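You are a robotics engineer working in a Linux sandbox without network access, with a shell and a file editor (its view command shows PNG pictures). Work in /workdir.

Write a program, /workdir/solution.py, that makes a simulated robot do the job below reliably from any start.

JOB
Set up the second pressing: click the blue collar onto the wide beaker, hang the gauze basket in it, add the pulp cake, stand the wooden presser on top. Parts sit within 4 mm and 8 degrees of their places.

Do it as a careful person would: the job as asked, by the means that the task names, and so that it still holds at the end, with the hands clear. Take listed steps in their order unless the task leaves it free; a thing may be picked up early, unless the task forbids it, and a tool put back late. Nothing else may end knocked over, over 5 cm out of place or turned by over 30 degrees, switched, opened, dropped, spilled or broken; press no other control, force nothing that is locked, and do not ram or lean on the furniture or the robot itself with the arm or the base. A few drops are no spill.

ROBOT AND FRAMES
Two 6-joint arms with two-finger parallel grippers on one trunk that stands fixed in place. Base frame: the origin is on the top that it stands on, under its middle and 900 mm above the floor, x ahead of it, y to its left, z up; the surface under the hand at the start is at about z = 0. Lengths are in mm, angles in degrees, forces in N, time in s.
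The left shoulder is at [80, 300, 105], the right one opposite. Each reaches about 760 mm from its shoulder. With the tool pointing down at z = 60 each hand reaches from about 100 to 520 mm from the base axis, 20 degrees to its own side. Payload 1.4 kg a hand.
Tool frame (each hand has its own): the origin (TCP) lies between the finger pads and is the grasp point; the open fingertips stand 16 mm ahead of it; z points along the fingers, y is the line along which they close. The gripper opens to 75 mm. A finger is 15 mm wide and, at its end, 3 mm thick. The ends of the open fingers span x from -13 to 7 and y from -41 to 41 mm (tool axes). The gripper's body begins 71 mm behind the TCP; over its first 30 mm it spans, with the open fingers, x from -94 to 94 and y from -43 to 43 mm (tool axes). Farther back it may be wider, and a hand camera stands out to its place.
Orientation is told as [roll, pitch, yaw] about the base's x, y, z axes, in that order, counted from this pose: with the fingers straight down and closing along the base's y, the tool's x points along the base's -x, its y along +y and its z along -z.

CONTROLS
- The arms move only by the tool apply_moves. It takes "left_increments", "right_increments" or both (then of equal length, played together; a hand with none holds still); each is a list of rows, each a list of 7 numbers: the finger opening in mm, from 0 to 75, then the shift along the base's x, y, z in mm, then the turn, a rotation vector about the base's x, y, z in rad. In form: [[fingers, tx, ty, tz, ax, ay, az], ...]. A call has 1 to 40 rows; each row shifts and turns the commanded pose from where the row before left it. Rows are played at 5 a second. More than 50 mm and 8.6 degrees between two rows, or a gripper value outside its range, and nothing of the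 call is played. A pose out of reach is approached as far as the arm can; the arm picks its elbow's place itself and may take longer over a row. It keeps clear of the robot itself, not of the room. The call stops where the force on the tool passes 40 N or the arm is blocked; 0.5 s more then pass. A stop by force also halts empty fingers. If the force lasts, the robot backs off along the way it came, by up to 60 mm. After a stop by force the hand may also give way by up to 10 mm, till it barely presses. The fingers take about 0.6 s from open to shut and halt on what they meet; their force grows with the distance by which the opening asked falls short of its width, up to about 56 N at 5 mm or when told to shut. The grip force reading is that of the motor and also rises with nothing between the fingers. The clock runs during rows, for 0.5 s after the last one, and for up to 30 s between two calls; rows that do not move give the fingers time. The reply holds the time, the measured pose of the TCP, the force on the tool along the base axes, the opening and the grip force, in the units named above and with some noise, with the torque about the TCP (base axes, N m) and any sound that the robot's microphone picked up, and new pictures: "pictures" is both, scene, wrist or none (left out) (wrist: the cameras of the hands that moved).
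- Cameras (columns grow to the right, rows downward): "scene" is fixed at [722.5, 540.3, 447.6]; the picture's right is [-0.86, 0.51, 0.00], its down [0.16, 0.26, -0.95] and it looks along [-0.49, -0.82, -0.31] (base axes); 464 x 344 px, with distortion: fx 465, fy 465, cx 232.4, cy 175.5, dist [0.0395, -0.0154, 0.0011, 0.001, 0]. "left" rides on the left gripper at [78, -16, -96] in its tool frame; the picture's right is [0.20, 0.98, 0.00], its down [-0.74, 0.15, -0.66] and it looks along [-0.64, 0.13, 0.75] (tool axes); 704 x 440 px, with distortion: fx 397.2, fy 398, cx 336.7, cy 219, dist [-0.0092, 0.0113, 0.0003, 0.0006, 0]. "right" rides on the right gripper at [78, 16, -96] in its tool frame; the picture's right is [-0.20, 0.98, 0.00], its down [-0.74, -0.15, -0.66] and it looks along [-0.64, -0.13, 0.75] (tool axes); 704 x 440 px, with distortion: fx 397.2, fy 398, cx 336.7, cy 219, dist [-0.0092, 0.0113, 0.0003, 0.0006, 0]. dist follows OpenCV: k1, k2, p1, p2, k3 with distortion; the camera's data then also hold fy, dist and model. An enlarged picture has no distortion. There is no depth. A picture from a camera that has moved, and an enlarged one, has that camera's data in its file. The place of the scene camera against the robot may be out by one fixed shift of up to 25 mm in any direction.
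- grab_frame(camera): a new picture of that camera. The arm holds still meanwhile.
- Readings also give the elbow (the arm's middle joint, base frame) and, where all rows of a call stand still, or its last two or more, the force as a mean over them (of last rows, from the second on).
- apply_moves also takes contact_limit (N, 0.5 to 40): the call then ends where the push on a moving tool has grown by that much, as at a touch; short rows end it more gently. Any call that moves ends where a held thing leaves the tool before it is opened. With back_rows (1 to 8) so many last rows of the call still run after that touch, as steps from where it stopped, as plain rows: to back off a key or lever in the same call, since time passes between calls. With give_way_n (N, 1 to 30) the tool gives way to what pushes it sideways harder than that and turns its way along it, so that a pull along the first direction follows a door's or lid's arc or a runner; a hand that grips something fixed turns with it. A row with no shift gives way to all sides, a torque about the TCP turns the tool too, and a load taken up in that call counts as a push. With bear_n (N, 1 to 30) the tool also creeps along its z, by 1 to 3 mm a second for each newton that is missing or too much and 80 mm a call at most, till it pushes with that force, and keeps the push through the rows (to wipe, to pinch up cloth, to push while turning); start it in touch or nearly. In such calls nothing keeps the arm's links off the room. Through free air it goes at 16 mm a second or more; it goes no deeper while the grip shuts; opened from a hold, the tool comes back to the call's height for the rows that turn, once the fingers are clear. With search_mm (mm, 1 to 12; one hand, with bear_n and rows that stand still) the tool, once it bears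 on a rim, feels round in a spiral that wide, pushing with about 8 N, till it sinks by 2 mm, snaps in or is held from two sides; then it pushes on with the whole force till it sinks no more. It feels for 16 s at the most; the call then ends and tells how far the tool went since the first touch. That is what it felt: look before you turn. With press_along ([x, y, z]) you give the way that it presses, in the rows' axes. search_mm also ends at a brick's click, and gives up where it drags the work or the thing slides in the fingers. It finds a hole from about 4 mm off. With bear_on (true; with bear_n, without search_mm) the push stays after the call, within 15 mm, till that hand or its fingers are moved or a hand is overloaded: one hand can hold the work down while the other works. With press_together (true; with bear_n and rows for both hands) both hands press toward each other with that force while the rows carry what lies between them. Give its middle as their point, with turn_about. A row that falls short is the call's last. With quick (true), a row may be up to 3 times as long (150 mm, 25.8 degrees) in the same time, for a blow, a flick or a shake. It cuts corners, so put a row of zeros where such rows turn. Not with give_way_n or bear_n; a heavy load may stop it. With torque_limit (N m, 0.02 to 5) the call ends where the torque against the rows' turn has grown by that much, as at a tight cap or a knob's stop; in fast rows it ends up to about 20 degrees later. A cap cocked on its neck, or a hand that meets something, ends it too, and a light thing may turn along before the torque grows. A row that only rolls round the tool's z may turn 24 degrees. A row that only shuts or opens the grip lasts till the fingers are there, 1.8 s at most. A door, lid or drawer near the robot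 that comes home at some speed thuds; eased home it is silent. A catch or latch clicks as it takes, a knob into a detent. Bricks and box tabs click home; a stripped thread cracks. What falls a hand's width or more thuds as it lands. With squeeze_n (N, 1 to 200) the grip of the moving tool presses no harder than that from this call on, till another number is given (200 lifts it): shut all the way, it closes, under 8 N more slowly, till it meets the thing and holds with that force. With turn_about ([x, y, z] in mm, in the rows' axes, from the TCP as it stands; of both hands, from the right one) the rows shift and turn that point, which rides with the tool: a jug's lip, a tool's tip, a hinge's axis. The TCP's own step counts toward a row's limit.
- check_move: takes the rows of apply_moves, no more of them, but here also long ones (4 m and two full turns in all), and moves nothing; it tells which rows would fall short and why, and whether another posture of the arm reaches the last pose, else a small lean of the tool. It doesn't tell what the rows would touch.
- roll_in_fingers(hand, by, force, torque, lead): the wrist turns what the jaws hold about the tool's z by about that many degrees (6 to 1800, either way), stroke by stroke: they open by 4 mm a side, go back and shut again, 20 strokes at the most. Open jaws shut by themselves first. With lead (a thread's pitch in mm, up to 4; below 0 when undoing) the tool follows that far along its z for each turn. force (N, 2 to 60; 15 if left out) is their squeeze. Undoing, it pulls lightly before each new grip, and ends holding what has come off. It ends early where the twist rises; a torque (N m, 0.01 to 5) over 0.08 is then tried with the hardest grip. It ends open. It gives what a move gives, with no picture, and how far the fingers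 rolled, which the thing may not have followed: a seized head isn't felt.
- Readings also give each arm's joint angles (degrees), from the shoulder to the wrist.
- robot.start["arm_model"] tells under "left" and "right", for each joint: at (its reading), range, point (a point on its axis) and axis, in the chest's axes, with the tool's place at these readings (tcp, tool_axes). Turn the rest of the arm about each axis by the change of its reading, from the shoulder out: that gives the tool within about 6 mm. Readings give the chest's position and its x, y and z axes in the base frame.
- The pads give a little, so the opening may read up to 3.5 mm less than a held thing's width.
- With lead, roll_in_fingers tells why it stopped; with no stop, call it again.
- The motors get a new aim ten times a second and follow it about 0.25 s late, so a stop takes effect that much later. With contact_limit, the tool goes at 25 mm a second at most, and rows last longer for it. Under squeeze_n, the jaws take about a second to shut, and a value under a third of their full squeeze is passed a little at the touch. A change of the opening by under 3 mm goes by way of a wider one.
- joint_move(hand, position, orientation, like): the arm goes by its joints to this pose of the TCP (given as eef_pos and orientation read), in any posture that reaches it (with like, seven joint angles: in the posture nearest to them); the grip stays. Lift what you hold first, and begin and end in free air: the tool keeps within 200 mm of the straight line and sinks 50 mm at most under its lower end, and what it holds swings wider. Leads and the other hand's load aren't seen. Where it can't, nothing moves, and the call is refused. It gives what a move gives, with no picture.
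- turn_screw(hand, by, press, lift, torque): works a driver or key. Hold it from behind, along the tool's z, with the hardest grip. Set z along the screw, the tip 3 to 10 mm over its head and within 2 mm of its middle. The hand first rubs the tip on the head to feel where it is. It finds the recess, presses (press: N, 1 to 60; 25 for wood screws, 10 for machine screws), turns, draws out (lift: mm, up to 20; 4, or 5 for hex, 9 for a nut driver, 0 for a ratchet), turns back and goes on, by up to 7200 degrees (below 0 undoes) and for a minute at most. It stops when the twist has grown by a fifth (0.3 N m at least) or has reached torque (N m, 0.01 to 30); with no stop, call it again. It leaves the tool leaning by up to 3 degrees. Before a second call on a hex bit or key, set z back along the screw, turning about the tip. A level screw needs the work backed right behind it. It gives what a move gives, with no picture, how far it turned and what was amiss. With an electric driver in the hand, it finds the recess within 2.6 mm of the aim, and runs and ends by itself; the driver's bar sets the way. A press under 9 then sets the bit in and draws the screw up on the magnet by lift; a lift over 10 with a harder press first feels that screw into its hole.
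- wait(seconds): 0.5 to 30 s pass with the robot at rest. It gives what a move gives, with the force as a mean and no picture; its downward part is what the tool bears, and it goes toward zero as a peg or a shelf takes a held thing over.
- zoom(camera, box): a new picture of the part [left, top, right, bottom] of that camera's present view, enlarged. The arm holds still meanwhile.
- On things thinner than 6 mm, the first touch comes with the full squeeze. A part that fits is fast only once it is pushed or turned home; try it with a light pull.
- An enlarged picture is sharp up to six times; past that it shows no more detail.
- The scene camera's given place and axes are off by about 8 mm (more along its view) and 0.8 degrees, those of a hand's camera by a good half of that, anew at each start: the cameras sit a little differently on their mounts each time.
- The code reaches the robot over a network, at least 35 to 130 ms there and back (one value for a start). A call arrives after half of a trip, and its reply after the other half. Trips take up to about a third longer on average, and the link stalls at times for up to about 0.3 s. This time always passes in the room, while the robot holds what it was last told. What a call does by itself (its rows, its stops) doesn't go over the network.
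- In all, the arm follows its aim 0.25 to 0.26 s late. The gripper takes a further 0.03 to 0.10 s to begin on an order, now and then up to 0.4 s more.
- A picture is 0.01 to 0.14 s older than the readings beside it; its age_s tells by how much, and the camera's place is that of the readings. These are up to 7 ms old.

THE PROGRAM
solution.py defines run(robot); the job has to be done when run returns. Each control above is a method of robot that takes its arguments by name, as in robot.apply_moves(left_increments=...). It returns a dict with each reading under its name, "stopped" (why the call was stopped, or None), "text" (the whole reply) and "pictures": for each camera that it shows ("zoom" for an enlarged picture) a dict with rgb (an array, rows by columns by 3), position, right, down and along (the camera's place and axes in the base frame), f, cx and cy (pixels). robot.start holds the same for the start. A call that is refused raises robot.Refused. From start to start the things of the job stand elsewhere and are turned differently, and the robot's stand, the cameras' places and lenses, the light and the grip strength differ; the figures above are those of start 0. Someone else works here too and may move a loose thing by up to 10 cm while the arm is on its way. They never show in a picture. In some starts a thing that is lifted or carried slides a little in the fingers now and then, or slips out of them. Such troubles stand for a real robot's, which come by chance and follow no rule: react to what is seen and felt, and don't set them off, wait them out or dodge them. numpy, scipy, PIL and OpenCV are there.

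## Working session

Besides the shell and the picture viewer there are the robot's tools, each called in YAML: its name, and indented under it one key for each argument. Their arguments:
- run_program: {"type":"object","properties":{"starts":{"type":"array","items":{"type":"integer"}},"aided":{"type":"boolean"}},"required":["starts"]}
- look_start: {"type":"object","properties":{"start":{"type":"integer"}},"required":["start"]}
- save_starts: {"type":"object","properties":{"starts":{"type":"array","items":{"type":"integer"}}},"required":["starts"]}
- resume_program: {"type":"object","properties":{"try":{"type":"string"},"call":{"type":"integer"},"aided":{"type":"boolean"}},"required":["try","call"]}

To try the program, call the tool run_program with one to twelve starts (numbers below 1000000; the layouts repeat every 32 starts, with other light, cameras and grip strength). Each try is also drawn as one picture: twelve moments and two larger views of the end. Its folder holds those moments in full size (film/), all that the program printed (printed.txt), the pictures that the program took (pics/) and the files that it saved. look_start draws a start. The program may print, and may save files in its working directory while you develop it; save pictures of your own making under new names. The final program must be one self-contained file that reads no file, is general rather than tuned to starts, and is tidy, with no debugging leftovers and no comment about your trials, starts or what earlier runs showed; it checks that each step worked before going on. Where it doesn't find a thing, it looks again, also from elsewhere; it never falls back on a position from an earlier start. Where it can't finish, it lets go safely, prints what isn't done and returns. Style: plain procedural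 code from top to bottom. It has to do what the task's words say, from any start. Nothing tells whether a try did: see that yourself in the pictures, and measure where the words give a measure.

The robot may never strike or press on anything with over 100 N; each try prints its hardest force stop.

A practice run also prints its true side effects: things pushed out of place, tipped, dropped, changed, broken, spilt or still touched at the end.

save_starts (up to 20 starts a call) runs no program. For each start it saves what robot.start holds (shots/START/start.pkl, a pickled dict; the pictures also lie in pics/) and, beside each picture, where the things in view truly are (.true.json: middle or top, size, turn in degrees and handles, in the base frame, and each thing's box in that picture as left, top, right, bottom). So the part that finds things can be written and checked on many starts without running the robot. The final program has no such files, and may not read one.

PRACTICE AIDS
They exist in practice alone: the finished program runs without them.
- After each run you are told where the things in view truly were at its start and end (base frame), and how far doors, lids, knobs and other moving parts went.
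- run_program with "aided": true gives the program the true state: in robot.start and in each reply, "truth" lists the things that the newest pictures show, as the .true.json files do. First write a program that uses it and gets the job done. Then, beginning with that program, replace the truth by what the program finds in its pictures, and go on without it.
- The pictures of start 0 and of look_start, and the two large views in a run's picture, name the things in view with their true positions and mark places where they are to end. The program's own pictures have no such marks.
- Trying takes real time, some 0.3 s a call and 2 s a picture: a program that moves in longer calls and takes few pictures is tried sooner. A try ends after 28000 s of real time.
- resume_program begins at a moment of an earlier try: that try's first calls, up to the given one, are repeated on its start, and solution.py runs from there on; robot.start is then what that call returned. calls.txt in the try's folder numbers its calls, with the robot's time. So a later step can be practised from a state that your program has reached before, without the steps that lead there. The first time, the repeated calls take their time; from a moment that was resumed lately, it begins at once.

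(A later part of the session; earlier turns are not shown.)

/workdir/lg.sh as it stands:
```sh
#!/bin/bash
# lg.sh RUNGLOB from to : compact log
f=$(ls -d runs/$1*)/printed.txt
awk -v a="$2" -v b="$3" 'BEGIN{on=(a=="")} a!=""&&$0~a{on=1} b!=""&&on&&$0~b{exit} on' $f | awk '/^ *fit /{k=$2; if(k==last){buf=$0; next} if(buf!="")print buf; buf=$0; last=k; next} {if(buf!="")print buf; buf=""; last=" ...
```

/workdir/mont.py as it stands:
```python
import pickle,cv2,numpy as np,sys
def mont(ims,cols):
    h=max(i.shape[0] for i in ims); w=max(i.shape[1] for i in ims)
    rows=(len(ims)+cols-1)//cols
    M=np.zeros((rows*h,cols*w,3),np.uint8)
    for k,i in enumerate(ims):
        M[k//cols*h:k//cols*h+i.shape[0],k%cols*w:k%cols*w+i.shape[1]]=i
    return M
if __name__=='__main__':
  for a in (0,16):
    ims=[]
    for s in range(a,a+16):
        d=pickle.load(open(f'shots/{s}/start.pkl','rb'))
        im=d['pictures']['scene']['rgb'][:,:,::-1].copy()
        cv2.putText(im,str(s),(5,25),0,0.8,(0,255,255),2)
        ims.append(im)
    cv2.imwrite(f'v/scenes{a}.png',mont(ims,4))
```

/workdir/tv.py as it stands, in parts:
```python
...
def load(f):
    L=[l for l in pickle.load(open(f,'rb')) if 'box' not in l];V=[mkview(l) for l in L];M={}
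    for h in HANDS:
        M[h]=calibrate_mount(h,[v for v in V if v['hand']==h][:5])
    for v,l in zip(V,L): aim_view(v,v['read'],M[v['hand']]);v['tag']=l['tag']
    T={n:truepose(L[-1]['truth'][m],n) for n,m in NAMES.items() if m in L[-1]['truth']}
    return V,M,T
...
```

```bash
cd /workdir && cat src/50_plan.py src/60_job.py dbg.py lib.py
```

```text
# ---------------------------------------------------------------- planning

def hand_points(opening):
    """Points on the fingers and on the gripper's body, in the tool frame."""
    fingers = [[x, side * (opening / 2 + y), z] for side in (1, -1)
               for z, back, thick in ((16, -5, 3), (0, -18, 5), (-14, -29, 7), (-35, -48, 16), (-53, -75, 24))
               for x in (8, (8 + back) / 2, back) for y in (0, thick)]
    body = [[x, y, -71] for x in np.linspace(-94, 94, 9) for y in (-43, -15, 15, 43)]
    return np.array(fingers), np.array(body + [[94, y, -110] for y in (-43, 0, 43)])


def part_points(name):
    """Points round the part's body, and along its handle."""
    body = np.vstack([circle(radius, height, 12) for radius, height in PARTS[name]["profile"]])
    if "handle" not in PARTS[name]:
        return body, body[:1]
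    inner, outer, top, _ = PARTS[name]["handle"]
    return body, np.array([[x, y, top - 10] for x in np.linspace(inner, outer, 4) for y in (-10, 10)])


def carried_points(arm):
    points = list(hand_points(arm.grip if arm.load is None else arm.opening))
    if arm.load:
        points.append(place_points(arm.load[1], np.vstack(part_points(arm.load[0]))))
    return np.vstack(points)


def obstacles(cell, arm, poses, without=()):
    """Upright cylinders (x, y, radius, top) round the robot, the handles and the parts that aren't left out."""
    cylinders = [[-20, 0, 40, 900]]
    for other in cell.arms:
        cylinders.append([*other.points[0][:2], 50, 150])
        if other is not arm:
            cylinders.append([*tool_pose(other, PARKED)[0][:2] - [60, 0], 90, 900])
    for name, pose in poses.items():
        if name not in without:
            cylinders.append([*pose[0][:2], radius_of(name), pose[0][2] + height_of(name)])
        if "handle" in PARTS[name]:
            inner, outer, top, _ = PARTS[name]["handle"]
            spine = place_points(pose, np.linspace([inner, 0, top], [outer - 8, 0, top], 5))
            cylinders += [[x, y, 12, z + 1] for x, y, z in spine]
    return np.array(cylinders)


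def spread_points(poses, points):
    return poses[0][..., None, :] + points @ np.swapaxes(poses[1], -1, -2)


def clearance(points, cylinders):
    """The least distance from each set of points to the cylinders."""
    beside = np.linalg.norm(points[..., None, :2] - cylinders[:, :2], axis=-1) - cylinders[:, 2]
    return np.maximum(beside, points[..., None, 2] - cylinders[:, 3]).min((-2, -1))


def crowding(gap, wanted=25):
    return np.maximum(0, 1 - gap / wanted) ** 2 * 20 + 100 * (gap < 3)


def grasp_pose(name, foot, yaw, pitch, side):
    """The tool's pose on a part with its foot at `foot`: heading `yaw`, fingers leaning ahead by `pitch`."""
    radius, height = STEPS[name]["pinch"]
    axes = about_z(yaw) @ rotation([0, -np.radians(pitch), 0]) @ TOOL_DOWN
    return foot + side * radius * axes[:, 1] + height * UP - STEPS[name]["depth"] * axes[:, 2], axes


def raised(pose, height):
    return pose[0] + height * UP, pose[1]


def hover_height(name):
    """How far over its grasp the hand has a last look at a part."""
    return height_of(name) - STEPS[name]["pinch"][1] - STEPS[name]["depth"] + 32


def strain(arm, q):
    """How near these postures come to the joints' limits, the arm's own base and the mast."""
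    margin = np.minimum(q - arm.low, arm.high - q).min(-1)
    return np.maximum(0, 6 - margin) + 2 * np.maximum(0, q[..., 2] - 128) + 2 * np.maximum(0, q[..., 0] - 74)


def end_costs(arm, name, foot, lift, yaws, pitch, side):
    """For each heading: the grasp pose at this foot, the postures above it and just under it, and their cost."""
    poses = tuple(map(np.array, zip(*(grasp_pose(name, foot, yaw, pitch, side) for yaw in yaws))))
    low, low_miss = solve(arm, raised(poses, -5))
    high, high_miss = solve(arm, raised(poses, lift), low)
    outward = poses[0] - arm.points[0]
    askew = (yaws - heading(outward) + 180) % 360 - 180
    cost = (20 * (low_miss + high_miss) + np.maximum(strain(arm, low), strain(arm, high)) + (askew / 45) ** 2
            + np.maximum(0, np.hypot(outward[:, 0], outward[:, 1]) - 280) / 40)
    return poses, np.stack([high, low, high], 1), cost


def plan_transfer(cell, name, held=None):
    """The hand, the grasp and the heading at the far end that reach best and keep the most room.

    With `held`, the plan by which the part was picked up, only the far end is chosen anew.
    """
    step, start = STEPS[name], held.start if held else cell.poses[name]
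    seat = raised(cell.poses[step["onto"]], step["seat"])[0]
    others = {other: pose for other, pose in cell.poses.items() if other != name}
    stack = [other for other, pose in others.items() if np.linalg.norm((pose[0] - seat)[:2]) < 25]
    waiting = np.array([[*pose[0][:2], 30, 200] for other, pose in others.items() if other in STEPS and other not in stack]
                       + [[0, 0, 0, 0]])
    fingers, body = hand_points(step["opening"])
    yaws = np.arange(-180, 180, 15.0)
    turns = (np.arange(len(yaws)) - np.arange(len(yaws))[:, None]) % len(yaws)
    handles = spread_points((np.tile(seat, (len(yaws), 1)), np.array([about_z(turn + 180) @ start[1] for turn in yaws])),
                            part_points(name)[1])
    grasps = [(held.arm, held.side, held.pitch)] if held else [
        (arm, side, pitch) for arm in cell.arms for side in (1, -1)[:1 + (step["pinch"][0] > 0)] for pitch in PITCHES]
    options = []
    for arm, side, pitch in grasps:
        at_start, at_end = obstacles(cell, arm, cell.poses, [name]), obstacles(cell, arm, others, stack)
        picks, pick_ways, pick_cost = end_costs(arm, name, start[0], hover_height(name), yaws, pitch, side)
        puts, put_ways, put_cost = end_costs(arm, name, seat, step["entry"] - step["seat"] + 15, yaws, pitch, side)
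        pick_cost += crowding(clearance(spread_points(picks, np.vstack([fingers, body])), at_start))
        put_cost += crowding(clearance(spread_points(puts, body), at_end))
        put_cost += crowding(clearance(spread_points(puts, fingers), at_end), 12)
        handle_cost = crowding(clearance(handles, at_end)) + crowding(clearance(handles, waiting), 90) / 2
        if held:
            pick_cost = np.where(yaws == held.pick_yaw, 0, np.inf)
        cost = pick_cost[:, None] + put_cost + handle_cost[turns] * ("handle" in PARTS[name])
        for first, last in zip(*np.unravel_index(np.argsort(cost, None)[:3], cost.shape)):
            options.append(SimpleNamespace(
                cost=cost[first, last] + ((pitch - step["pitch"]) / 8) ** 2, arm=arm, name=name, start=start, side=side,
                pitch=pitch, pick_yaw=yaws[first], put_yaw=yaws[last],
                way=[*pick_ways[first][:0 if held else 3], *put_ways[last][:2]]))
    options.sort(key=lambda option: option.cost)
    return next((option for option in options[:25] if can_reach(option.arm, option.way)), options[0])


def free_pixels(arm):
    """Which pixels of the hand's camera the fingers and their load leave free."""
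    view = dict(light=np.empty((440, 704)), lens=arm.lens, opening=arm.grip if arm.load is None else arm.opening)
    aim_view(view, (np.zeros(3), np.eye(3)), arm.mount)
    return hide(view, *arm.load) if arm.load else view


def viewpoint(cell, arm, name, pose, near, avoid=(), steep=False):
    """The posture closest to `near` that is above everything and shows the whole of the part."""
    scatter = np.array([14, 14, 16, 14, 10, 22])
    q = np.clip(near + np.random.default_rng(len(avoid)).normal(size=(6000, 6)) * scatter, arm.low, arm.high)
    tools = tool_pose(arm, q)
    view, (height, radii) = free_pixels(arm), PARTS[name]["search"]
    ring = np.vstack([place_points(pose, circle(radii[0] + margin, height, 18)) for margin in (0, 12)])
    shown = sample(view["free"], project(view, (ring - tools[0][:, None]) @ tools[1])).mean(1)
    rays = place_points(pose, height * UP) - spread_points(tools, arm.mount[0][None])[:, 0]
    distance = np.linalg.norm(rays, axis=1)
    cost = np.square((q - near) / scatter).sum(1) / 4 + 14 * (1 - shown) + distance / 60 + strain(arm, q) / 3
    cost += steep * np.degrees(np.arccos(-rays[:, 2] / distance)) / 3
    for earlier in avoid:
        cost += 6 * np.exp(-np.square((q - earlier) / scatter).sum(1) / 4)
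    points = spread_points(tools, carried_points(arm))
    cost += 2 * np.maximum(0, CLEAR - points[..., 2].min(1))
    best = np.argsort(cost)[:150]
    best = best[np.argsort(cost[best] + crowding(clearance(points[best], obstacles(cell, arm, cell.poses))))]
    return next((posture for posture in q[best[:12]] if can_reach(arm, [posture])), q[best[0]])
# ---------------------------------------------------------------- the job

def above_all(arm, pose, floor=CLEAR):
    """The pose raised so that the hand and its load are over the floor."""
    return raised(pose, max(0, floor - place_points(pose, carried_points(arm))[:, 2].min()))


def high_posture(arm, pose):
    return solve(arm, above_all(arm, pose), solve(arm, pose)[0], lever=40)[0]


def rise(arm):
    return glide(arm, above_all(arm, tool_pose(arm)), 12, lever=40)


def refit(view, name, pose, doubt):
    """The best fit of a part near the given pose, searching ever more widely for its edges."""
    fits = []
    for reach in (8, 16, 30):
        fits.append(fit_part(view, name, pose, doubt, reach))
        if fits[-1]["support"] > 0.75:
            break
    return max(fits, key=lambda fit: fit["support"])


def look(arm):
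    """A new picture, from which the load's place in the fingers is measured anew."""
    view = take_view(arm)
    if not arm.load:
        return view
    name, local = arm.load
    fit = refit(view, name, compose(view["tool"], local), (4, 4))
    if fit["support"] > 0.5:
        arm.load = name, compose(invert(view["tool"]), fit["pose"])
    return hide(view, name, compose(view["tool"], arm.load[1]))


def sight(cell, arm, name, near, steep=False):
    """Looks at a part from close by, from up to three places; returns whether it was seen."""
    tried = []
    while len(tried) < 3:
        tried.append(viewpoint(cell, arm, name, cell.poses[name], near, tried, steep))
        travel(arm, tried[-1])
        view = look(arm)
        expected = cell.poses[name]
        fits = [fit for fit in detect(view, name, expected[0], 120, (4, 2))
                if fit["score"] > 0.6 and abs(fit["pose"][0][2] - expected[0][2]) < 14]
        if fits:
            adopt(cell, view, fits[0])
            return True
    return False


def adopt(cell, view, fit):
    name, earlier = fit["name"], cell.poses[fit["name"]]
    local = compose(invert(view["tool"]), fit["pose"])
    if earlier[0][2] < 20:
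        cell.moves[name] += np.linalg.norm((fit["pose"][0] - earlier[0])[:2]) > 12
        record(cell, view, fit)
        calibrate(cell)
    pose = level(compose(tool_pose(view["arm"], view["q"]), local))
    cell.poses[name] = np.r_[pose[0][:2], earlier[0][2]], pose[1] if fit.get("handle") else earlier[1]
    return pose[0]


def pick(cell, plan):
    arm, name, step = plan.arm, plan.name, STEPS[plan.name]

    def grasp(foot):
        return grasp_pose(name, foot, plan.pick_yaw, plan.pitch, plan.side)

    arm.grip = step["opening"]
    if not sight(cell, arm, name, high_posture(arm, grasp(cell.poses[name][0]))):
        raise Setback("not seen")
    travel(arm, high_posture(arm, grasp(cell.poses[name][0])))
    glide(arm, raised(grasp(cell.poses[name][0]), hover_height(name)), 14)
    view = take_view(arm)
    fit = refit(view, name, cell.poses[name], (1.5, 1))
    if fit["support"] < 0.5:
        raise Setback("not under the hand")
    foot = adopt(cell, view, fit)
    glide(arm, raised(grasp(foot), hover_height(name) - 10), 5)
    glide(arm, grasp(foot), 6)
    settle(arm, grasp(foot))
    set_grip(arm, 0, step["squeeze"])
    arm.load = name, compose(invert(tool_pose(arm)), (foot, cell.poses.pop(name)[1]))
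    cell.moves[name] += 1
    look(arm)
    glide(arm, raised(tool_pose(arm), 15), 5)
    rise(arm)


def put(cell, plan):
    arm, name, step = plan.arm, plan.name, STEPS[plan.name]
    onto = step["onto"]

    def holding(foot, height):
        """The tool's pose with its load level over the target, at the planned heading."""
        upright = swing(arm.load[1][1][:, 2], UP)
        axes = about_z(plan.put_yaw + 90 - heading(upright[:, 1])) @ upright
        return foot + height * UP - axes @ arm.load[1][0], axes

    foot = cell.poses[onto][0]
    travel(arm, high_posture(arm, holding(foot, step["entry"])))
    glide(arm, holding(foot, step["entry"] + 20))
    view = look(arm)
    fit = refit(view, onto, cell.poses[onto], (1.5, 1))
    if fit["support"] > 0.6:
        foot = fit["pose"][0]
    glide(arm, holding(foot, step["entry"] + 5), 4)
    settle(arm, holding(foot, step["entry"] + 5))
    view = look(arm)
    fit = refit(view, onto, cell.poses[onto], (1.5, 1))
    glide(arm, holding(foot, step["seat"] - 2), 3)
    look(arm)
    cell.poses[name] = np.r_[foot[:2], cell.poses[onto][0][2] + step["seat"]], level(compose(tool_pose(arm), arm.load[1]))[1]
    if name == "cake":
        cell.poses[name][0][2] = cell.poses[onto][0][2] + 3
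    set_grip(arm, arm.opening + (5 if name == "cake" else 14))
    arm.load = None
    take_view(arm)
    glide(arm, raised(tool_pose(arm), 35), 7)
    rise(arm)
    arm.grip = 0
    sight(cell, arm, name, arm.q, name == "cake")


def run(robot):
    cell = SimpleNamespace(arms=[make_arm(robot, hand) for hand in HANDS], poses={}, sightings=[],
                           moves=dict.fromkeys(PARTS, 0))
    survey(cell)
    for name in STEPS:
        plan = plan_transfer(cell, name)
        try:
            pick(cell, plan)
            put(cell, plan)
        except Setback as why:
            print(why)
            plan.arm.load = None
            rise(plan.arm)
            take_view(plan.arm)
            return
        travel(plan.arm, PARKED)


# ======== development hooks
import pickle,time,functools,os
np.set_printoptions(precision=1,suppress=True,linewidth=220)
DBG=SimpleNamespace(truth={},views=[],n=0,cell=None,t0=time.time(),depth=0,calls=0)
NAMES={'collar':'blue collar','beaker':'wide steel beaker','basket':'gauze basket','cake':'pulp cake','presser':'wooden presser','tumbler':'steel tumbler'}
def truepose(t,n):
    o={'collar':32.5,'basket':35.5}.get(n,0);c=np.array(t['centre'],float)-o*direction(np.array(t['yaw'],float));c[2]=t['foot_top_z'][0];return c
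def tru(n):
    t=DBG.truth.get(NAMES[n]);return None if t is None else truepose(t,n)
def say(*a): print('  '*DBG.depth+' '.join(str(round(float(x),2)) if isinstance(x,(float,np.floating)) else str(x) for x in a))
_note=note
def note(arm,reply):
    _note(arm,reply);DBG.calls+=1
    for t in reply.get('truth') or []: DBG.truth[t['name']]=t
    DBG.last=reply
    if arm.load and NAMES[arm.load[0]] in [t['name'] for t in reply.get('truth') or []]:
        t=DBG.truth[NAMES[arm.load[0]]];T=tool_pose(arm)
        say('      H',DBG.calls-2,'t',reply.get('time_s'),'z',round(T[0][2]),'inhand',T[1].T@(np.array(t['centre'])-T[0]),'tilt',t.get('tilt'),'open',arm.opening)
    if reply.get('stopped'): say('STOPPED',DBG.calls-2,reply['stopped'],reply[arm.hand+'_force'])
    for l in reply.get('text','').splitlines():
        if not l.startswith(('left','right','time_s','chest','truth','stopped')) and reply is not arm.robot.start and 'picture' not in l and len(l)<300 and l.strip(): say('TEXT',l)
    return reply
_take=take_view
def take_view(arm):
    v=_take(arm);v['rgb']=DBG.last['pictures'][arm.hand]['rgb'];v['id']=len(DBG.views)+DBG.first;v['fits']=[];v['load']=arm.load;v['truth']=dict(DBG.truth);v['offsets']=arm.offsets;DBG.views.append(v)
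    if v['id']>9: say('view',v['id'],'call',DBG.calls-2,'tcp',tool_pose(arm)[0],'open',arm.opening,'F',DBG.last[arm.hand+'_force'],DBG.last[arm.hand+'_gripper_force'],*[f"{n} {tru(n)} t{DBG.truth[NAMES[n]].get('tilt','')}" for n in NAMES if tru(n) is not None and n==DBG.part])
    return v
_fit=fit_part
def fit_part(view,name,pose,*a,**k):
    f=_fit(view,name,pose,*a,**k)
    if 'fits' in view and (f['support']>.6 or not DBG.indetect):
        view['fits'].append((f,view['camera']))
        if view['id']>9 and not DBG.insearch and (not DBG.indetect or abs(f['pose'][0][2]-pose[0][2])<15):
            say('  fit',name,'seen',f['seen'],'sup',f['support'],f['pose'][0],'tilt',np.degrees(f['pose'][1][:2,2]),'moved',f['pose'][0]-pose[0],'err',None if tru(name) is None else f['pose'][0]-tru(name))
    return f
DBG.indetect=DBG.insearch=False
def flag(fn,key):
    def w(*a,**k):
        setattr(DBG,key,True)
        try: return fn(*a,**k)
        finally: setattr(DBG,key,False)
    return w
detect=flag(detect,'indetect');search=flag(search,'insearch')
def checkpoint(cell,tag):
    r=cell.arms[0].robot
    for x in cell.arms: x.robot=None
    pickle.dump((cell,DBG.truth),open('cp_%s_%d.pkl'%(tag,DBG.calls-2),'wb'))
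    for x in cell.arms: x.robot=r
def restore(robot,f):
    cell,DBG.truth=pickle.load(open(f,'rb'));DBG.calls=int(f[:-4].split('_')[-1])+2
    for x in cell.arms: x.robot=robot
    DBG.first=10;return cell
DBG.first=0;DBG.part=None
def traced(fn):
    def w(*a,**k):
        if a and hasattr(a[0],'poses'): DBG.cell=a[0]
        if fn.__name__=='plan_transfer': DBG.part=a[1]
        if fn.__name__=='plan_transfer' and len(a)==2: checkpoint(a[0],a[1])
        say('>',fn.__name__,*[x for x in a if isinstance(x,str)],'t',round(time.time()-DBG.t0));DBG.depth+=1
        r=fn(*a,**k);DBG.depth-=1
        if fn.__name__=='survey':
            c=a[0];say('errors',*[x.errors for x in c.arms])
            for n,p in c.poses.items(): say(n,p[0],round(heading(p[1][:,0])),len([s for s in c.sightings if s['stand'][0]==n]),'err',None if tru(n) is None else p[0]-tru(n))
        elif fn.__name__=='plan_transfer': say('plan',r.arm.hand,*[f'{k} {v:.1f}' for k,v in vars(r).items() if k not in('arm','name','start','way')])
        elif isinstance(r,(bool,np.bool_,str)) and r is not True: say('<',fn.__name__,r)
        return r
    return w
for _n in('survey','plan_transfer','pick','put','sight','click','verify','refind','nudge'):
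    if _n in globals(): globals()[_n]=traced(globals()[_n])
def show(v):
    im=(255*(v['rgb'][:,:,::-1]/255)**.75*(0.75+.25*v['free'][...,None])).astype(np.uint8).copy()
    for f,cam in v['fits']:
        w=dict(v,camera=cam);pts,_,_=visible_rings(w,f['name'],f['pose']);u=project(w,place_points(f['pose'],pts))
        for x in u[::2]: cv2.circle(im,(int(x[0]*8),int(x[1]*8)),6,(0,255,0) if f['support']>.7 else (0,0,255),-1,cv2.LINE_AA,3)
    cv2.putText(im,str(v['id']),(5,25),0,.8,(0,255,255),2);return im
_run=run
def run(robot):
    try: _run(robot)
    finally:
        os.makedirs('dv',exist_ok=True)
        for v in DBG.views: cv2.imwrite('dv/%02d.jpg'%v['id'],show(v),[1,88])
        pickle.dump([dict({k:v[k] for k in('id','q','opening','lens','tool','camera','load','truth','offsets')},hand=v['arm'].hand,mount=v['arm'].mount,fits=[f for f,_ in v['fits']],png=cv2.imencode('.png',v['rgb'])[1]) for v in DBG.views],open('views.pkl','wb'))
        say('done',round(time.time()-DBG.t0));print((' '*2500))
import pickle,glob,sys,time
exec(''.join(open(f).read() for f in sorted(glob.glob('/workdir/src/*.py'))))
np.set_printoptions(precision=1,suppress=True,linewidth=190)
NAMES={'collar':'blue collar','beaker':'wide steel beaker','basket':'gauze basket','cake':'pulp cake','presser':'wooden presser','tumbler':'steel tumbler'}
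def truepose(t,n):
    o={'collar':32.5,'basket':35.5}.get(n,0);c=np.array(t['centre'],float)-o*direction(np.array(t['yaw'],float));c[2]=t['foot_top_z'][0];return c,about_z(t['yaw'])
def arms_of(s):
    st=pickle.load(open('/workdir/shots/%d/start.pkl'%(s%32),'rb'));r=SimpleNamespace(start=st)
    return {h:make_arm(r,h) for h in HANDS}
def views_of(d):
    V=pickle.load(open(d+'/views.pkl','rb'));A=arms_of(int(d.split('start')[-1]));M={v['hand']:v['mount'] for v in V}
    for h in M: A[h].mount=M[h]
    out=[]
    for v in V:
        rgb=cv2.imdecode(v['png'],1);w=dict(v,**features(rgb),rgb=rgb,arm=A[v['hand']]);A[v['hand']].lens=v['lens'];del w['png']
        out.append(aim_view(w,v['tool'],M[v['hand']]))
    return out,A
def show(v,fits,col=(0,255,0)):
    im=(255*(v['rgb'][:,:,::-1]/255)**.75*(0.75+.25*v['free'][...,None])).astype(np.uint8).copy()
    for f in fits:
        pts,_,_=visible_rings(v,f['name'],f['pose']);u=project(v,place_points(f['pose'],pts))
        for x in u[::2]: cv2.circle(im,(int(x[0]*8),int(x[1]*8)),6,f.get('col',col),-1,cv2.LINE_AA,3)
    cv2.putText(im,str(v['id']),(5,25),0,.8,(0,255,255),2);return im
```

```bash
cd /workdir && ls runs runs/022_start47 runs/022_start47/dv | head -120; ./lg.sh 022_start47 | grep -v "^ H" | head -90
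```

```text
runs:
002_start1
004_start1
005_start1
006_start1
007_start27
008_start17
009_start32
009_start43
009_start53
009_start56
010_start35
010_start41
010_start44
010_start47
010_start54
010_start62
010_start85
011_start35
011_start41
012_start35
013_start41
014_start41
015_start41
016_start41
017_start41
018_start41
019_start41
020_start41
020_start44
020_start47
020_start54
021_start41
022_start35
022_start44
022_start47
022_start54
023_start47
023_start54

runs/022_start47:
calls.txt
cp_basket_50.pkl
cp_cake_79.pkl
cp_collar_24.pkl
cp_presser_105.pkl
dv
film
film.png
pics
printed.txt
solution.py
views.pkl

runs/022_start47/dv:
00.jpg
01.jpg
02.jpg
03.jpg
04.jpg
05.jpg
06.jpg
07.jpg
08.jpg
09.jpg
10.jpg
11.jpg
12.jpg
13.jpg
14.jpg
15.jpg
16.jpg
17.jpg
18.jpg
19.jpg
20.jpg
21.jpg
22.jpg
23.jpg
24.jpg
25.jpg
26.jpg
27.jpg
28.jpg
29.jpg
30.jpg
31.jpg
32.jpg
33.jpg
34.jpg
35.jpg
36.jpg
37.jpg
38.jpg
39.jpg
40.jpg
41.jpg
42.jpg
43.jpg
> survey t 0
errors [1.2 0.4 -0.8 1.4 3.5 -1.2 -0.2 -0.6 0. 0.2 1. -1.6] [-0.3 0.7 -0.7 1.9 -2.7 0. 0. -0.4 -0. 0.8 -1. -1.2]
collar [335.4 182.7 0. ] 180 2 err [0.9 -0.3 0. ]
basket [89.6 -128.2 0. ] -38 2 err [-0.8 -2.6 0. ]
presser [341.4 43.3 0. ] 0 4 err [-3.6 -1.7 0. ]
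beaker [226.5 13.2 0. ] 0 4 err [-1.5 -1.8 0. ]
cake [371. -74.3 0. ] 0 2 err [-1. -0.3 -2. ]
tumbler [344.1 -188.8 0. ] 0 2 err [0.1 -1.8 0. ]
> plan_transfer collar t 120
plan left cost 1.0 side 1.0 pitch 15.0 pick_yaw 0.0 put_yaw -30.0
> pick t 145
 > sight collar t 145
 view 10 call 26 tcp [235.6 215.2 180.7] open 45.9 F [0.2, 1.3, 2.0] 0.1 collar [334.5 183. 0. ] t0
 fit collar seen 0.97 sup 0.95 [334.6 181.6 -0.6] tilt [0.7 0.7] moved [0.7 -0.5 -0.6] err [0.1 -1.4 -0.6]
 view 11 call 29 tcp [333.3 234.6 46.8] open 45.9 F [-0.2, 0.2, 2.4] 0.1 collar [334.5 183. 0. ] t0
 fit collar seen 0.72 sup 0.81 [336.8 182.9 -2.7] tilt [0.2 0.2] moved [1.4 0. -2.7] err [2.3 -0.1 -2.7]
 view 12 call 33 tcp [333.5 234.3 16.5] open 21.9 F [-2.7, -0.4, 3.9] 34.0 collar [335.5 184. 0. ] t0
 fit collar seen 0.58 sup 0.86 [336.3 183.8 -1.3] tilt [0.3 -0. ] moved [0.3 0.7 0.6] err [0.8 -0.2 -1.3]
> put t 178
 view 13 call 38 tcp [249.7 58.3 116.8] open 21.9 F [0.7, 0.1, 0.8] 34.3 collar [227.4 14.2 96. ] t1
 fit collar seen 0.58 sup 0.89 [227.3 12.8 98.8] tilt [0.2 0.3] moved [0. -0.2 -0.3] err [-0.1 -1.5 2.8]
 fit beaker seen 0.37 sup 0.7 [227.8 11.8 1.9] tilt [-0.1 0.6] moved [0.7 -1.9 1.9] err [-0.2 -3.2 1.9]
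 view 14 call 41 tcp [250.9 56. 103.9] open 21.9 F [-0.2, 0.5, 0.9] 34.7 collar [228.4 12.2 81. ] t1
 fit collar seen 0.58 sup 0.82 [228.7 10.7 85.9] tilt [-0.5 -0.1] moved [-0.1 0.2 0.3] err [0.2 -1.6 4.9]
 fit beaker seen 0.24 sup 0.3 [230.2 1.5 0.1] tilt [0.1 0. ] moved [3.1 -12.2 0.1] err [2.2 -13.5 0.1]
 TEXT heard: snap
 view 15 call 43 tcp [250.4 58.5 89.6] open 21.8 F [-0.6, -0.8, 6.0] 33.3 collar [228. 15.2 70. ] t0
 fit collar seen 0.57 sup 0.87 [227.6 13.1 72.3] tilt [0.6 0.9] moved [-0.2 -0.1 0.4] err [-0.4 -2.1 2.3]
 view 16 call 45 tcp [251.2 56.9 87.1] open 36.0 F [0.1, -0.3, 1.8] 0.0 collar [227.7 14.7 70. ] t0
 > sight collar t 210
 view 17 call 49 tcp [212.1 120.3 167.2] open 0.1 F [1.5, -3.0, 1.6] 45.9 collar [227.7 14.7 70. ] t0
 fit collar seen 1.0 sup 0.83 [228.6 14.4 72.3] tilt [0.5 0.5] moved [2.8 -3.5 -3.8] err [0.9 -0.3 2.3]
> plan_transfer basket t 218
plan right cost 8.8 side -1.0 pitch 22.0 pick_yaw 165.0 put_yaw 45.0
> pick t 219
 > sight basket t 219
 view 18 call 52 tcp [170.7 -94.4 147.7] open 26.1 F [0.8, -0.4, 1.8] 0.1 basket [90.4 -125.7 0. ] t0
 fit basket seen 1.0 sup 0.95 [88.2 -126.7 0.8] tilt [0.9 -0.1] moved [-7. 1.4 -5.1] err [-2.2 -1. 0.8]
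 view 19 call 55 tcp [102.1 -91.3 88.9] open 26.1 F [0.8, 0.1, 2.1] 0.1 basket [90.4 -125.7 0. ] t0
 fit basket seen 0.8 sup 0.83 [89. -126.4 0.4] tilt [0.4 -0.2] moved [-0.7 0.7 0.4] err [-1.5 -0.7 0.4]
 view 20 call 59 tcp [102.8 -90.2 64. ] open 3.5 F [-0.1, -0.5, 2.5] 25.1 basket [89.8 -123.2 -1. ] t1
 fit basket seen 0.83 sup 0.89 [88.5 -125.3 0.6] tilt [0.8 1.2] moved [-0.8 1.4 0.3] err [-1.3 -2.1 1.6]
> put t 249
 view 21 call 64 tcp [249.5 -14.5 168. ] open 2.8 F [1.9, 3.6, 0.8] 21.6 basket [226.4 16.6 98. ] t3
 fit basket seen 0.85 sup 0.79 [228.9 16.3 102.7] tilt [-1.5 -2.1] moved [2. 2.3 -1. ] err [2.4 -0.3 4.7]
 fit collar seen 0.13 sup 0.81 [229.6 13.4 69.3] tilt [0.1 -0.2] moved [1. -1.1 -0.7] err [1.9 -1.4 -0.7]
 view 22 call 70 tcp [252.4 -14.2 156. ] open 2.8 F [-1.9, -3.7, -4.2] 21.1 basket [228.4 15.6 89. ] t1
 fit basket seen 0.85 sup 0.78 [230.3 14.3 90.1] tilt [-0.3 -0.2] moved [-0. 0. -0.] err [1.9 -1.3 1.1]
 fit collar seen 0.13 sup 0.85 [230.1 13.5 69.3] tilt [0.2 -0.1] moved [1.5 -1. -0.7] err [2.4 -1.3 -0.7]
 view 23 call 72 tcp [251.3 -15.5 109.4] open 2.8 F [-0.2, 2.1, 6.6] 21.0 basket [227.4 13.6 45. ] t0
 fit basket seen 0.85 sup 0.71 [228.5 13.2 43.6] tilt [-0. -0.5] moved [0.1 0.3 -0.1] err [1.1 -0.4 -1.4]
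 view 24 call 74 tcp [250.7 -14.6 109.9] open 17.1 F [0.1, -0.4, -0.1] 0.1 basket [227.4 13.6 45. ] t0
 > sight basket t 288
 view 25 call 78 tcp [241.9 -52.8 164. ] open 0.2 F [0.8, 2.0, 1.3] 45.9 basket [227.4 13.6 45. ] t0
 fit basket seen 0.9 sup 0.81 [229.3 13.4 43.9] tilt [0.3 -0.6] moved [-0.6 -0.9 1.9] err [1.8 -0.1 -1.1]
> plan_transfer cake t 295
plan right cost 8.4 side 1.0 pitch 15.0 pick_yaw 15.0 put_yaw 60.0
> pick t 296
 > sight cake t 296
 view 26 call 81 tcp [336.5 -49. 151. ] open 74.9 F [-2.6, -2.7, -1.8] 0.0 cake [372. -74. 2.] t0
 fit cake seen 1.0 sup 0.71 [374.2 -76.2 -0.9] tilt [0.1 0.4] moved [2.1 -0.6 -0.9] err [2.2 -2.2 -2.9]
 view 27 call 84 tcp [371.2 -76.1 55.7] open 74.9 F [0.8, 0.1, 2.5] 0.0 cake [372. -74. 2.] t0
 fit cake seen 1.0 sup 0.91 [374.4 -73.7 -0.3] tilt [0.1 0.1] moved [0.2 2.5 -0.3] err [2.4 0.3 -2.3]
 view 28 call 89 tcp [372.7 -75.5 25.6] open 50.9 F [-3.1, -1.4, -0.6] 13.5 cake [373. -75. 2.] t0
 fit cake seen 0.82 sup 0.87 [376.3 -75. -0.2] tilt [0.3 0.8] moved [1.9 -1.2 0.1] err [3.3 0. -2.2]
> put t 323
 view 29 call 94 tcp [227.9 10.2 145.9] open 50.4 F [0.9, 5.1, 1.8] 11.7 cake [228. 14. 118.] t1
 fit cake seen 0.82 sup 0.82 [228.8 11.9 120.1] tilt [0. -0.5] moved [-1. -1.6 -0.1] err [0.8 -2.1 2.1]
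 fit basket seen 0.66 sup 0.79 [227.8 12.9 44.4] tilt [0.2 -0.4] moved [-1.4 -0.5 2.4] err [0.4 -0.7 -0.6]
 view 30 call 96 tcp [227.3 11.2 134.5] open 50.4 F [0.9, -0.7, 1.3] 11.6 cake [228. 14. 107.] t0
 fit cake seen 0.8 sup 0.84 [228.1 12.3 109. ] tilt [0.5 -0.5] moved [-0.2 -0.5 0.4] err [0.1 -1.7 2. ]
 fit basket seen 0.69 sup 0.74 [228.5 13.2 44.5] tilt [-0.6 -0.6] moved [-0.8 -0.3 2.5] err [1. -0.4 -0.5]
 view 31 call 98 tcp [226. 10.5 94.1] open 50.4 F [1.1, 0.6, 9.5] 11.8 cake [227. 13. 63.] t3
 fit cake seen 0.84 sup 0.82 [229.3 12.5 66. ] tilt [2.6 1.6] moved [2.3 1.1 -2.7] err [2.3 -0.5 3. ]
 view 32 call 100 tcp [225.8 11. 94.3] open 50.8 F [2.2, 0.0, 8.6] 0.0 cake [227. 13. 49.] t0
 > sight cake t 365
 view 33 call 104 tcp [241.5 28.1 180.7] open 0.0 F [-4.3, -3.9, -3.2] 30.4 cake [230. 15. 49.] t0
 fit cake seen 1.0 sup 0.74 [229.7 16.8 44.7] tilt [-0.3 -0.1] moved [0.4 1.6 -0.3] err [-0.3 1.8 -4.3]
> plan_transfer presser t 375
plan left cost 8.6 side 1.0 pitch 8.0 pick_yaw -45.0 put_yaw -60.0
> pick t 376
 > sight presser t 376
 view 34 call 107 tcp [285.3 54.7 144.9] open 50.4 F [-3.6, 3.7, -2.0] 0.1 presser [345. 45. 0.] t0
 fit presser seen 0.9 sup 0.89 [342.7 42.8 2.6] tilt [-0.1 1. ] moved [5.8 -3. -6. ] err [-2.3 -2.2 2.6]
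 view 35 call 110 tcp [344.9 40.6 107.9] open 50.4 F [4.2, -1.7, 1.9] 0.1 presser [345. 45. 0.] t0
 fit presser seen 0.82 sup 0.92 [343.9 42.2 1.9] tilt [-0.1 0.8] moved [1.4 -0.6 1.9] err [-1.1 -2.8 1.9]
 view 36 call 118 tcp [344.6 40.5 50.6] open 28.2 F [-1.0, 2.1, 2.6] 36.1 presser [345. 45. 0.] t0
 fit presser seen 0.65 sup 0.79 [343.5 41.1 0.4] tilt [-1.6 1.9] moved [-0.3 -1.1 -1.1] err [-1.5 -3.9 0.4]
> put t 404
 view 37 call 123 tcp [230.7 10.5 171.8] open 28.9 F [3.5, -2.8, 2.8] 32.9 presser [228. 13. 111.] t3
```

View /workdir/start0/pics/000_scene.png

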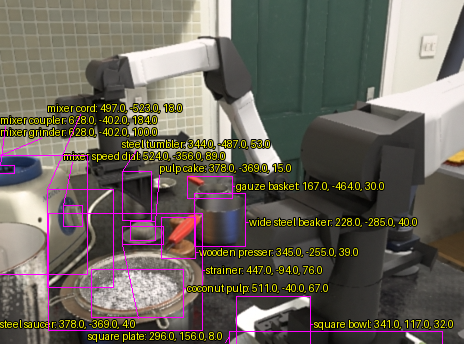

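View /workdir/runs/022_start47/film.png

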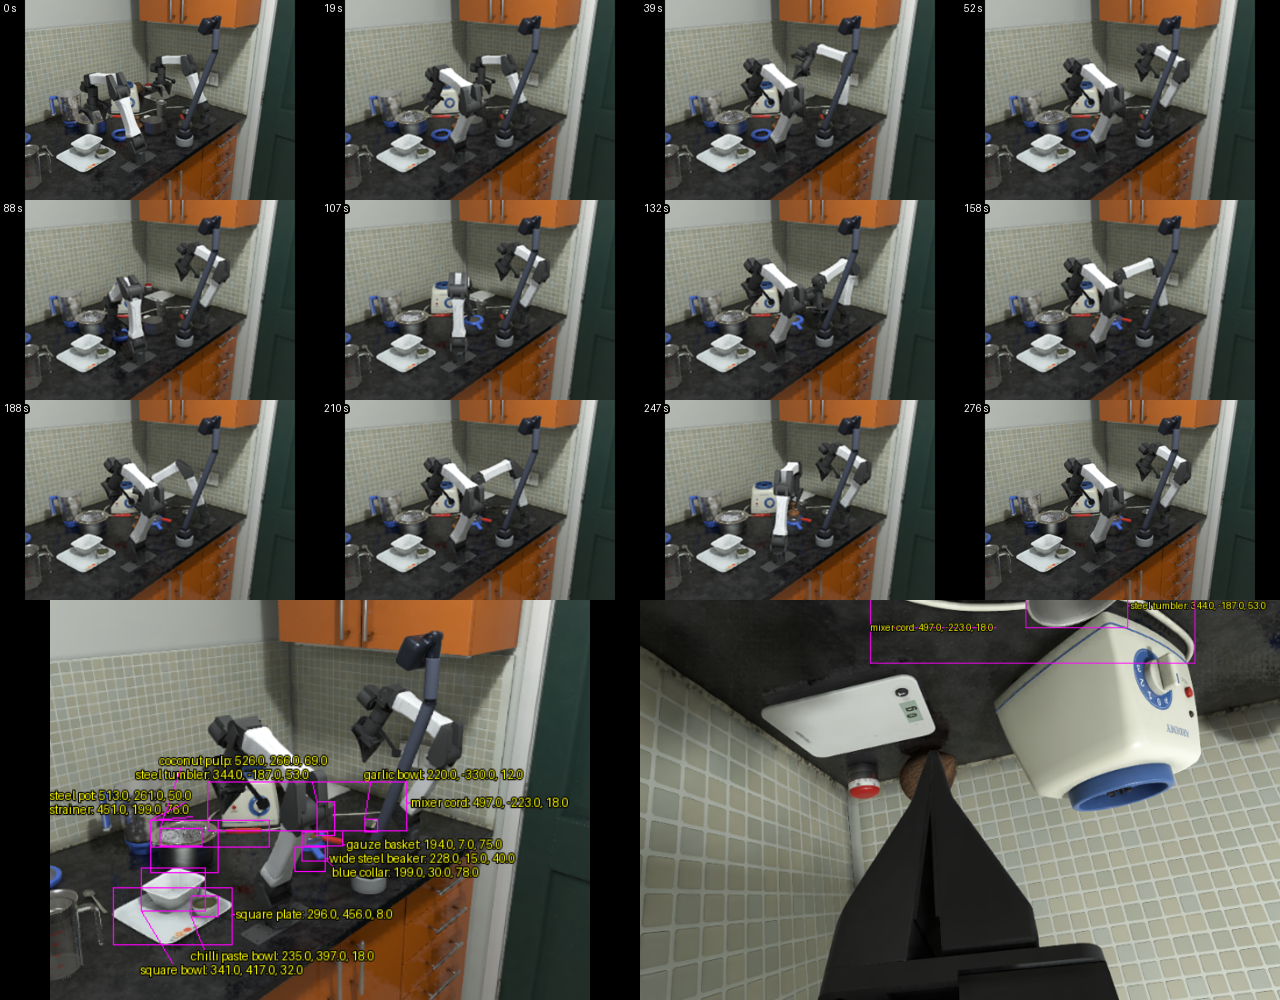

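```bash
cd /workdir && ./lg.sh 022_start47 "view 36" | grep -v "^ H" | head -40; python3 - <<'E'
import json,glob
for s in (0,15):
    seen={}
    for f in glob.glob(f'shots/{s}/pics/*.true.json'):
        d=json.load(open(f))
        for t in (d if isinstance(d,list) else d.get('things',d)):
            seen[t['name']]=t
    for n,t in seen.items(): print(s,n,{k:v for k,v in t.items() if k not in('name','box')})
    break
E
cat mv.py
```

```text
 view 36 call 118 tcp [344.6 40.5 50.6] open 28.2 F [-1.0, 2.1, 2.6] 36.1 presser [345. 45. 0.] t0
 fit presser seen 0.65 sup 0.79 [343.5 41.1 0.4] tilt [-1.6 1.9] moved [-0.3 -1.1 -1.1] err [-1.5 -3.9 0.4]
> put t 404
 view 37 call 123 tcp [230.7 10.5 171.8] open 28.9 F [3.5, -2.8, 2.8] 32.9 presser [228. 13. 111.] t3
 fit presser seen 0.68 sup 0.73 [226.5 10.3 115.4] tilt [2.6 1.8] moved [-2.5 -2.6 -6.3] err [-1.5 -2.7 4.4]
 fit basket seen 0.44 sup 0.74 [227. 13.3 43.9] tilt [0.6 0.7] moved [-2.2 -0.2 1.9] err [-1.1 -3.5 -1.1]
 view 38 call 125 tcp [228.6 11.3 162.8] open 28.9 F [3.4, -3.9, 2.1] 32.6 presser [227. 14. 103.] t2
 fit presser seen 0.68 sup 0.76 [227.5 13.2 105.6] tilt [-0. -1.1] moved [0.5 0.2 -0.6] err [0.5 -0.8 2.6]
 fit basket seen 0.56 sup 0.68 [227. 13.5 43.8] tilt [-0.2 0.6] moved [-2.3 0.1 1.8] err [-1.1 -3.2 -1.2]
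 view 39 call 127 tcp [227.6 14.7 133.8] open 28.9 F [1.7, -4.2, 4.3] 33.4 presser [227. 17. 75.] t1
 fit presser seen 0.69 sup 0.32 [230. 11.6 74.3] tilt [-1.2 0.9] moved [3.6 -3.8 -2.3] err [3. -5.4 -0.7]
 view 40 call 129 tcp [228.4 13.5 131.1] open 42.8 F [1.8, -3.6, 2.4] 0.1 presser [227. 18. 75.] t0
 > sight presser t 429
 view 41 call 133 tcp [159.7 10.3 152.7] open 0.0 F [2.1, -2.9, 1.9] 45.9 presser [226. 17. 75.] t0
 view 42 call 135 tcp [154.9 -34.4 152.2] open 0.0 F [-3.3, 3.8, -2.0] 45.8 presser [226. 17. 75.] t0
 view 43 call 137 tcp [265.8 67.8 191.8] open 0.0 F [1.7, -2.9, 2.1] 45.9 presser [226. 17. 75.] t0
 < sight False
done 452
 
0 wide steel beaker {'centre': [228.0, -285.0, 40.0], 'size': [112.0, 112.0, 80.0], 'yaw': -90.0, 'tilt': 0, 'foot_top_z': [0.0, 80.0]}
0 gauze basket {'centre': [167.0, -464.0, 30.0], 'size': [165.0, 94.0, 59.0], 'yaw': -86.0, 'tilt': 0, 'foot_top_z': [0.0, 59.0]}
0 pulp cake {'centre': [378.0, -369.0, 15.0], 'size': [52.0, 51.0, 26.0], 'yaw': -87.0, 'tilt': 0, 'foot_top_z': [2.0, 28.0]}
0 wooden presser {'centre': [345.0, -255.0, 39.0], 'size': [67.0, 67.0, 78.0], 'yaw': -90.0, 'tilt': 0, 'foot_top_z': [0.0, 78.0]}
0 mixer speed dial {'centre': [524.0, -356.0, 89.0], 'handles': [[518.0, -351.0, 90.0]], 'moves': 'turns', 'axis': [0.77, -0.62, -0.12], 'pivot': [531.0, -361.0, 88.0], 'now': -0.0, 'shut_open': [0.0, 105.0]}
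0 steel saucer {'centre': [378.0, -369.0, 4.0], 'size': [90.0, 90.0, 7.0], 'yaw': -87.0, 'tilt': 0, 'foot_top_z': [0.0, 7.0]}
0 teaspoon {'centre': [500.0, 265.0, 7.0], 'size': [140.0, 29.0, 14.0], 'yaw': -6.0, 'tilt': 0, 'foot_top_z': [0.0, 14.0], 'handles': [[481.0, 267.0, 7.0]]}
0 mixer reset button {'centre': [590.0, -296.0, 86.0], 'handles': [[588.0, -293.0, 87.0]], 'moves': 'slides', 'axis': [0.67, -0.73, -0.13], 'now': -0.0, 'shut_open': [0.0, 3.0]}
0 square bowl {'centre': [341.0, 117.0, 32.0], 'size': [135.0, 124.0, 57.0], 'yaw': -78.0, 'tilt': 0, 'foot_top_z': [3.0, 60.0]}
0 square plate {'centre': [296.0, 156.0, 8.0], 'size': [227.0, 239.0, 17.0], 'yaw': -85.0, 'tilt': 0, 'foot_top_z': [0.0, 17.0]}
0 steel tumbler {'centre': [344.0, -487.0, 53.0], 'size': [74.0, 74.0, 105.0], 'yaw': -90.0, 'tilt': 0, 'foot_top_z': [0.0, 105.0]}
0 strainer {'centre': [447.0, -94.0, 76.0], 'size': [345.0, 180.0, 67.0], 'yaw': -139.0, 'tilt': 0, 'foot_top_z': [42.0, 109.0]}
0 mixer grinder {'centre': [628.0, -402.0, 100.0], 'size': [211.0, 208.0, 200.0], 'yaw': -132.0, 'tilt': 0, 'foot_top_z': [0.0, 200.0]}
0 mixer coupler {'centre': [628.0, -402.0, 184.0], 'moves': 'turns', 'axis': [0.0, 0.0, 1.0], 'pivot': [628.0, -402.0, 178.0], 'now': -0.0, 'shut_open': [0.0, 360.0]}
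0 mixer cord {'centre': [497.0, -523.0, 18.0], 'corners': [[793.0, -429.0, 4.0], [657.0, -242.0, 4.0], [260.0, -842.0, 28.0], [260.0, -862.0, 162.0]], 'top_z': 180.0}
0 coconut pulp {'centre': [511.0, -40.0, 67.0], 'corners': [[566.0, -20.0, 68.0], [493.0, 16.0, 68.0], [454.0, -39.0, 67.0], [502.0, -100.0, 75.0]], 'top_z': 87.0}
import sys,cv2,glob
from mont import mont
d=glob.glob('runs/%s*'%sys.argv[1])[0];ids=[int(x) for x in sys.argv[2].split(',')]
ims=[cv2.imread('%s/dv/%02d.jpg'%(d,i)) for i in ids];s=float(sys.argv[4]) if len(sys.argv)>4 else 1
cv2.imwrite('v/a.png',mont([cv2.resize(i,None,fx=s,fy=s,interpolation=cv2.INTER_AREA) for i in ims if i is not None],int(sys.argv[3]) if len(sys.argv)>3 else 2))
```

```bash
cd /workdir && python3 mv.py 022_start47 38,39,40,41,42,43 2 0.9
```

```text
(no output)
```

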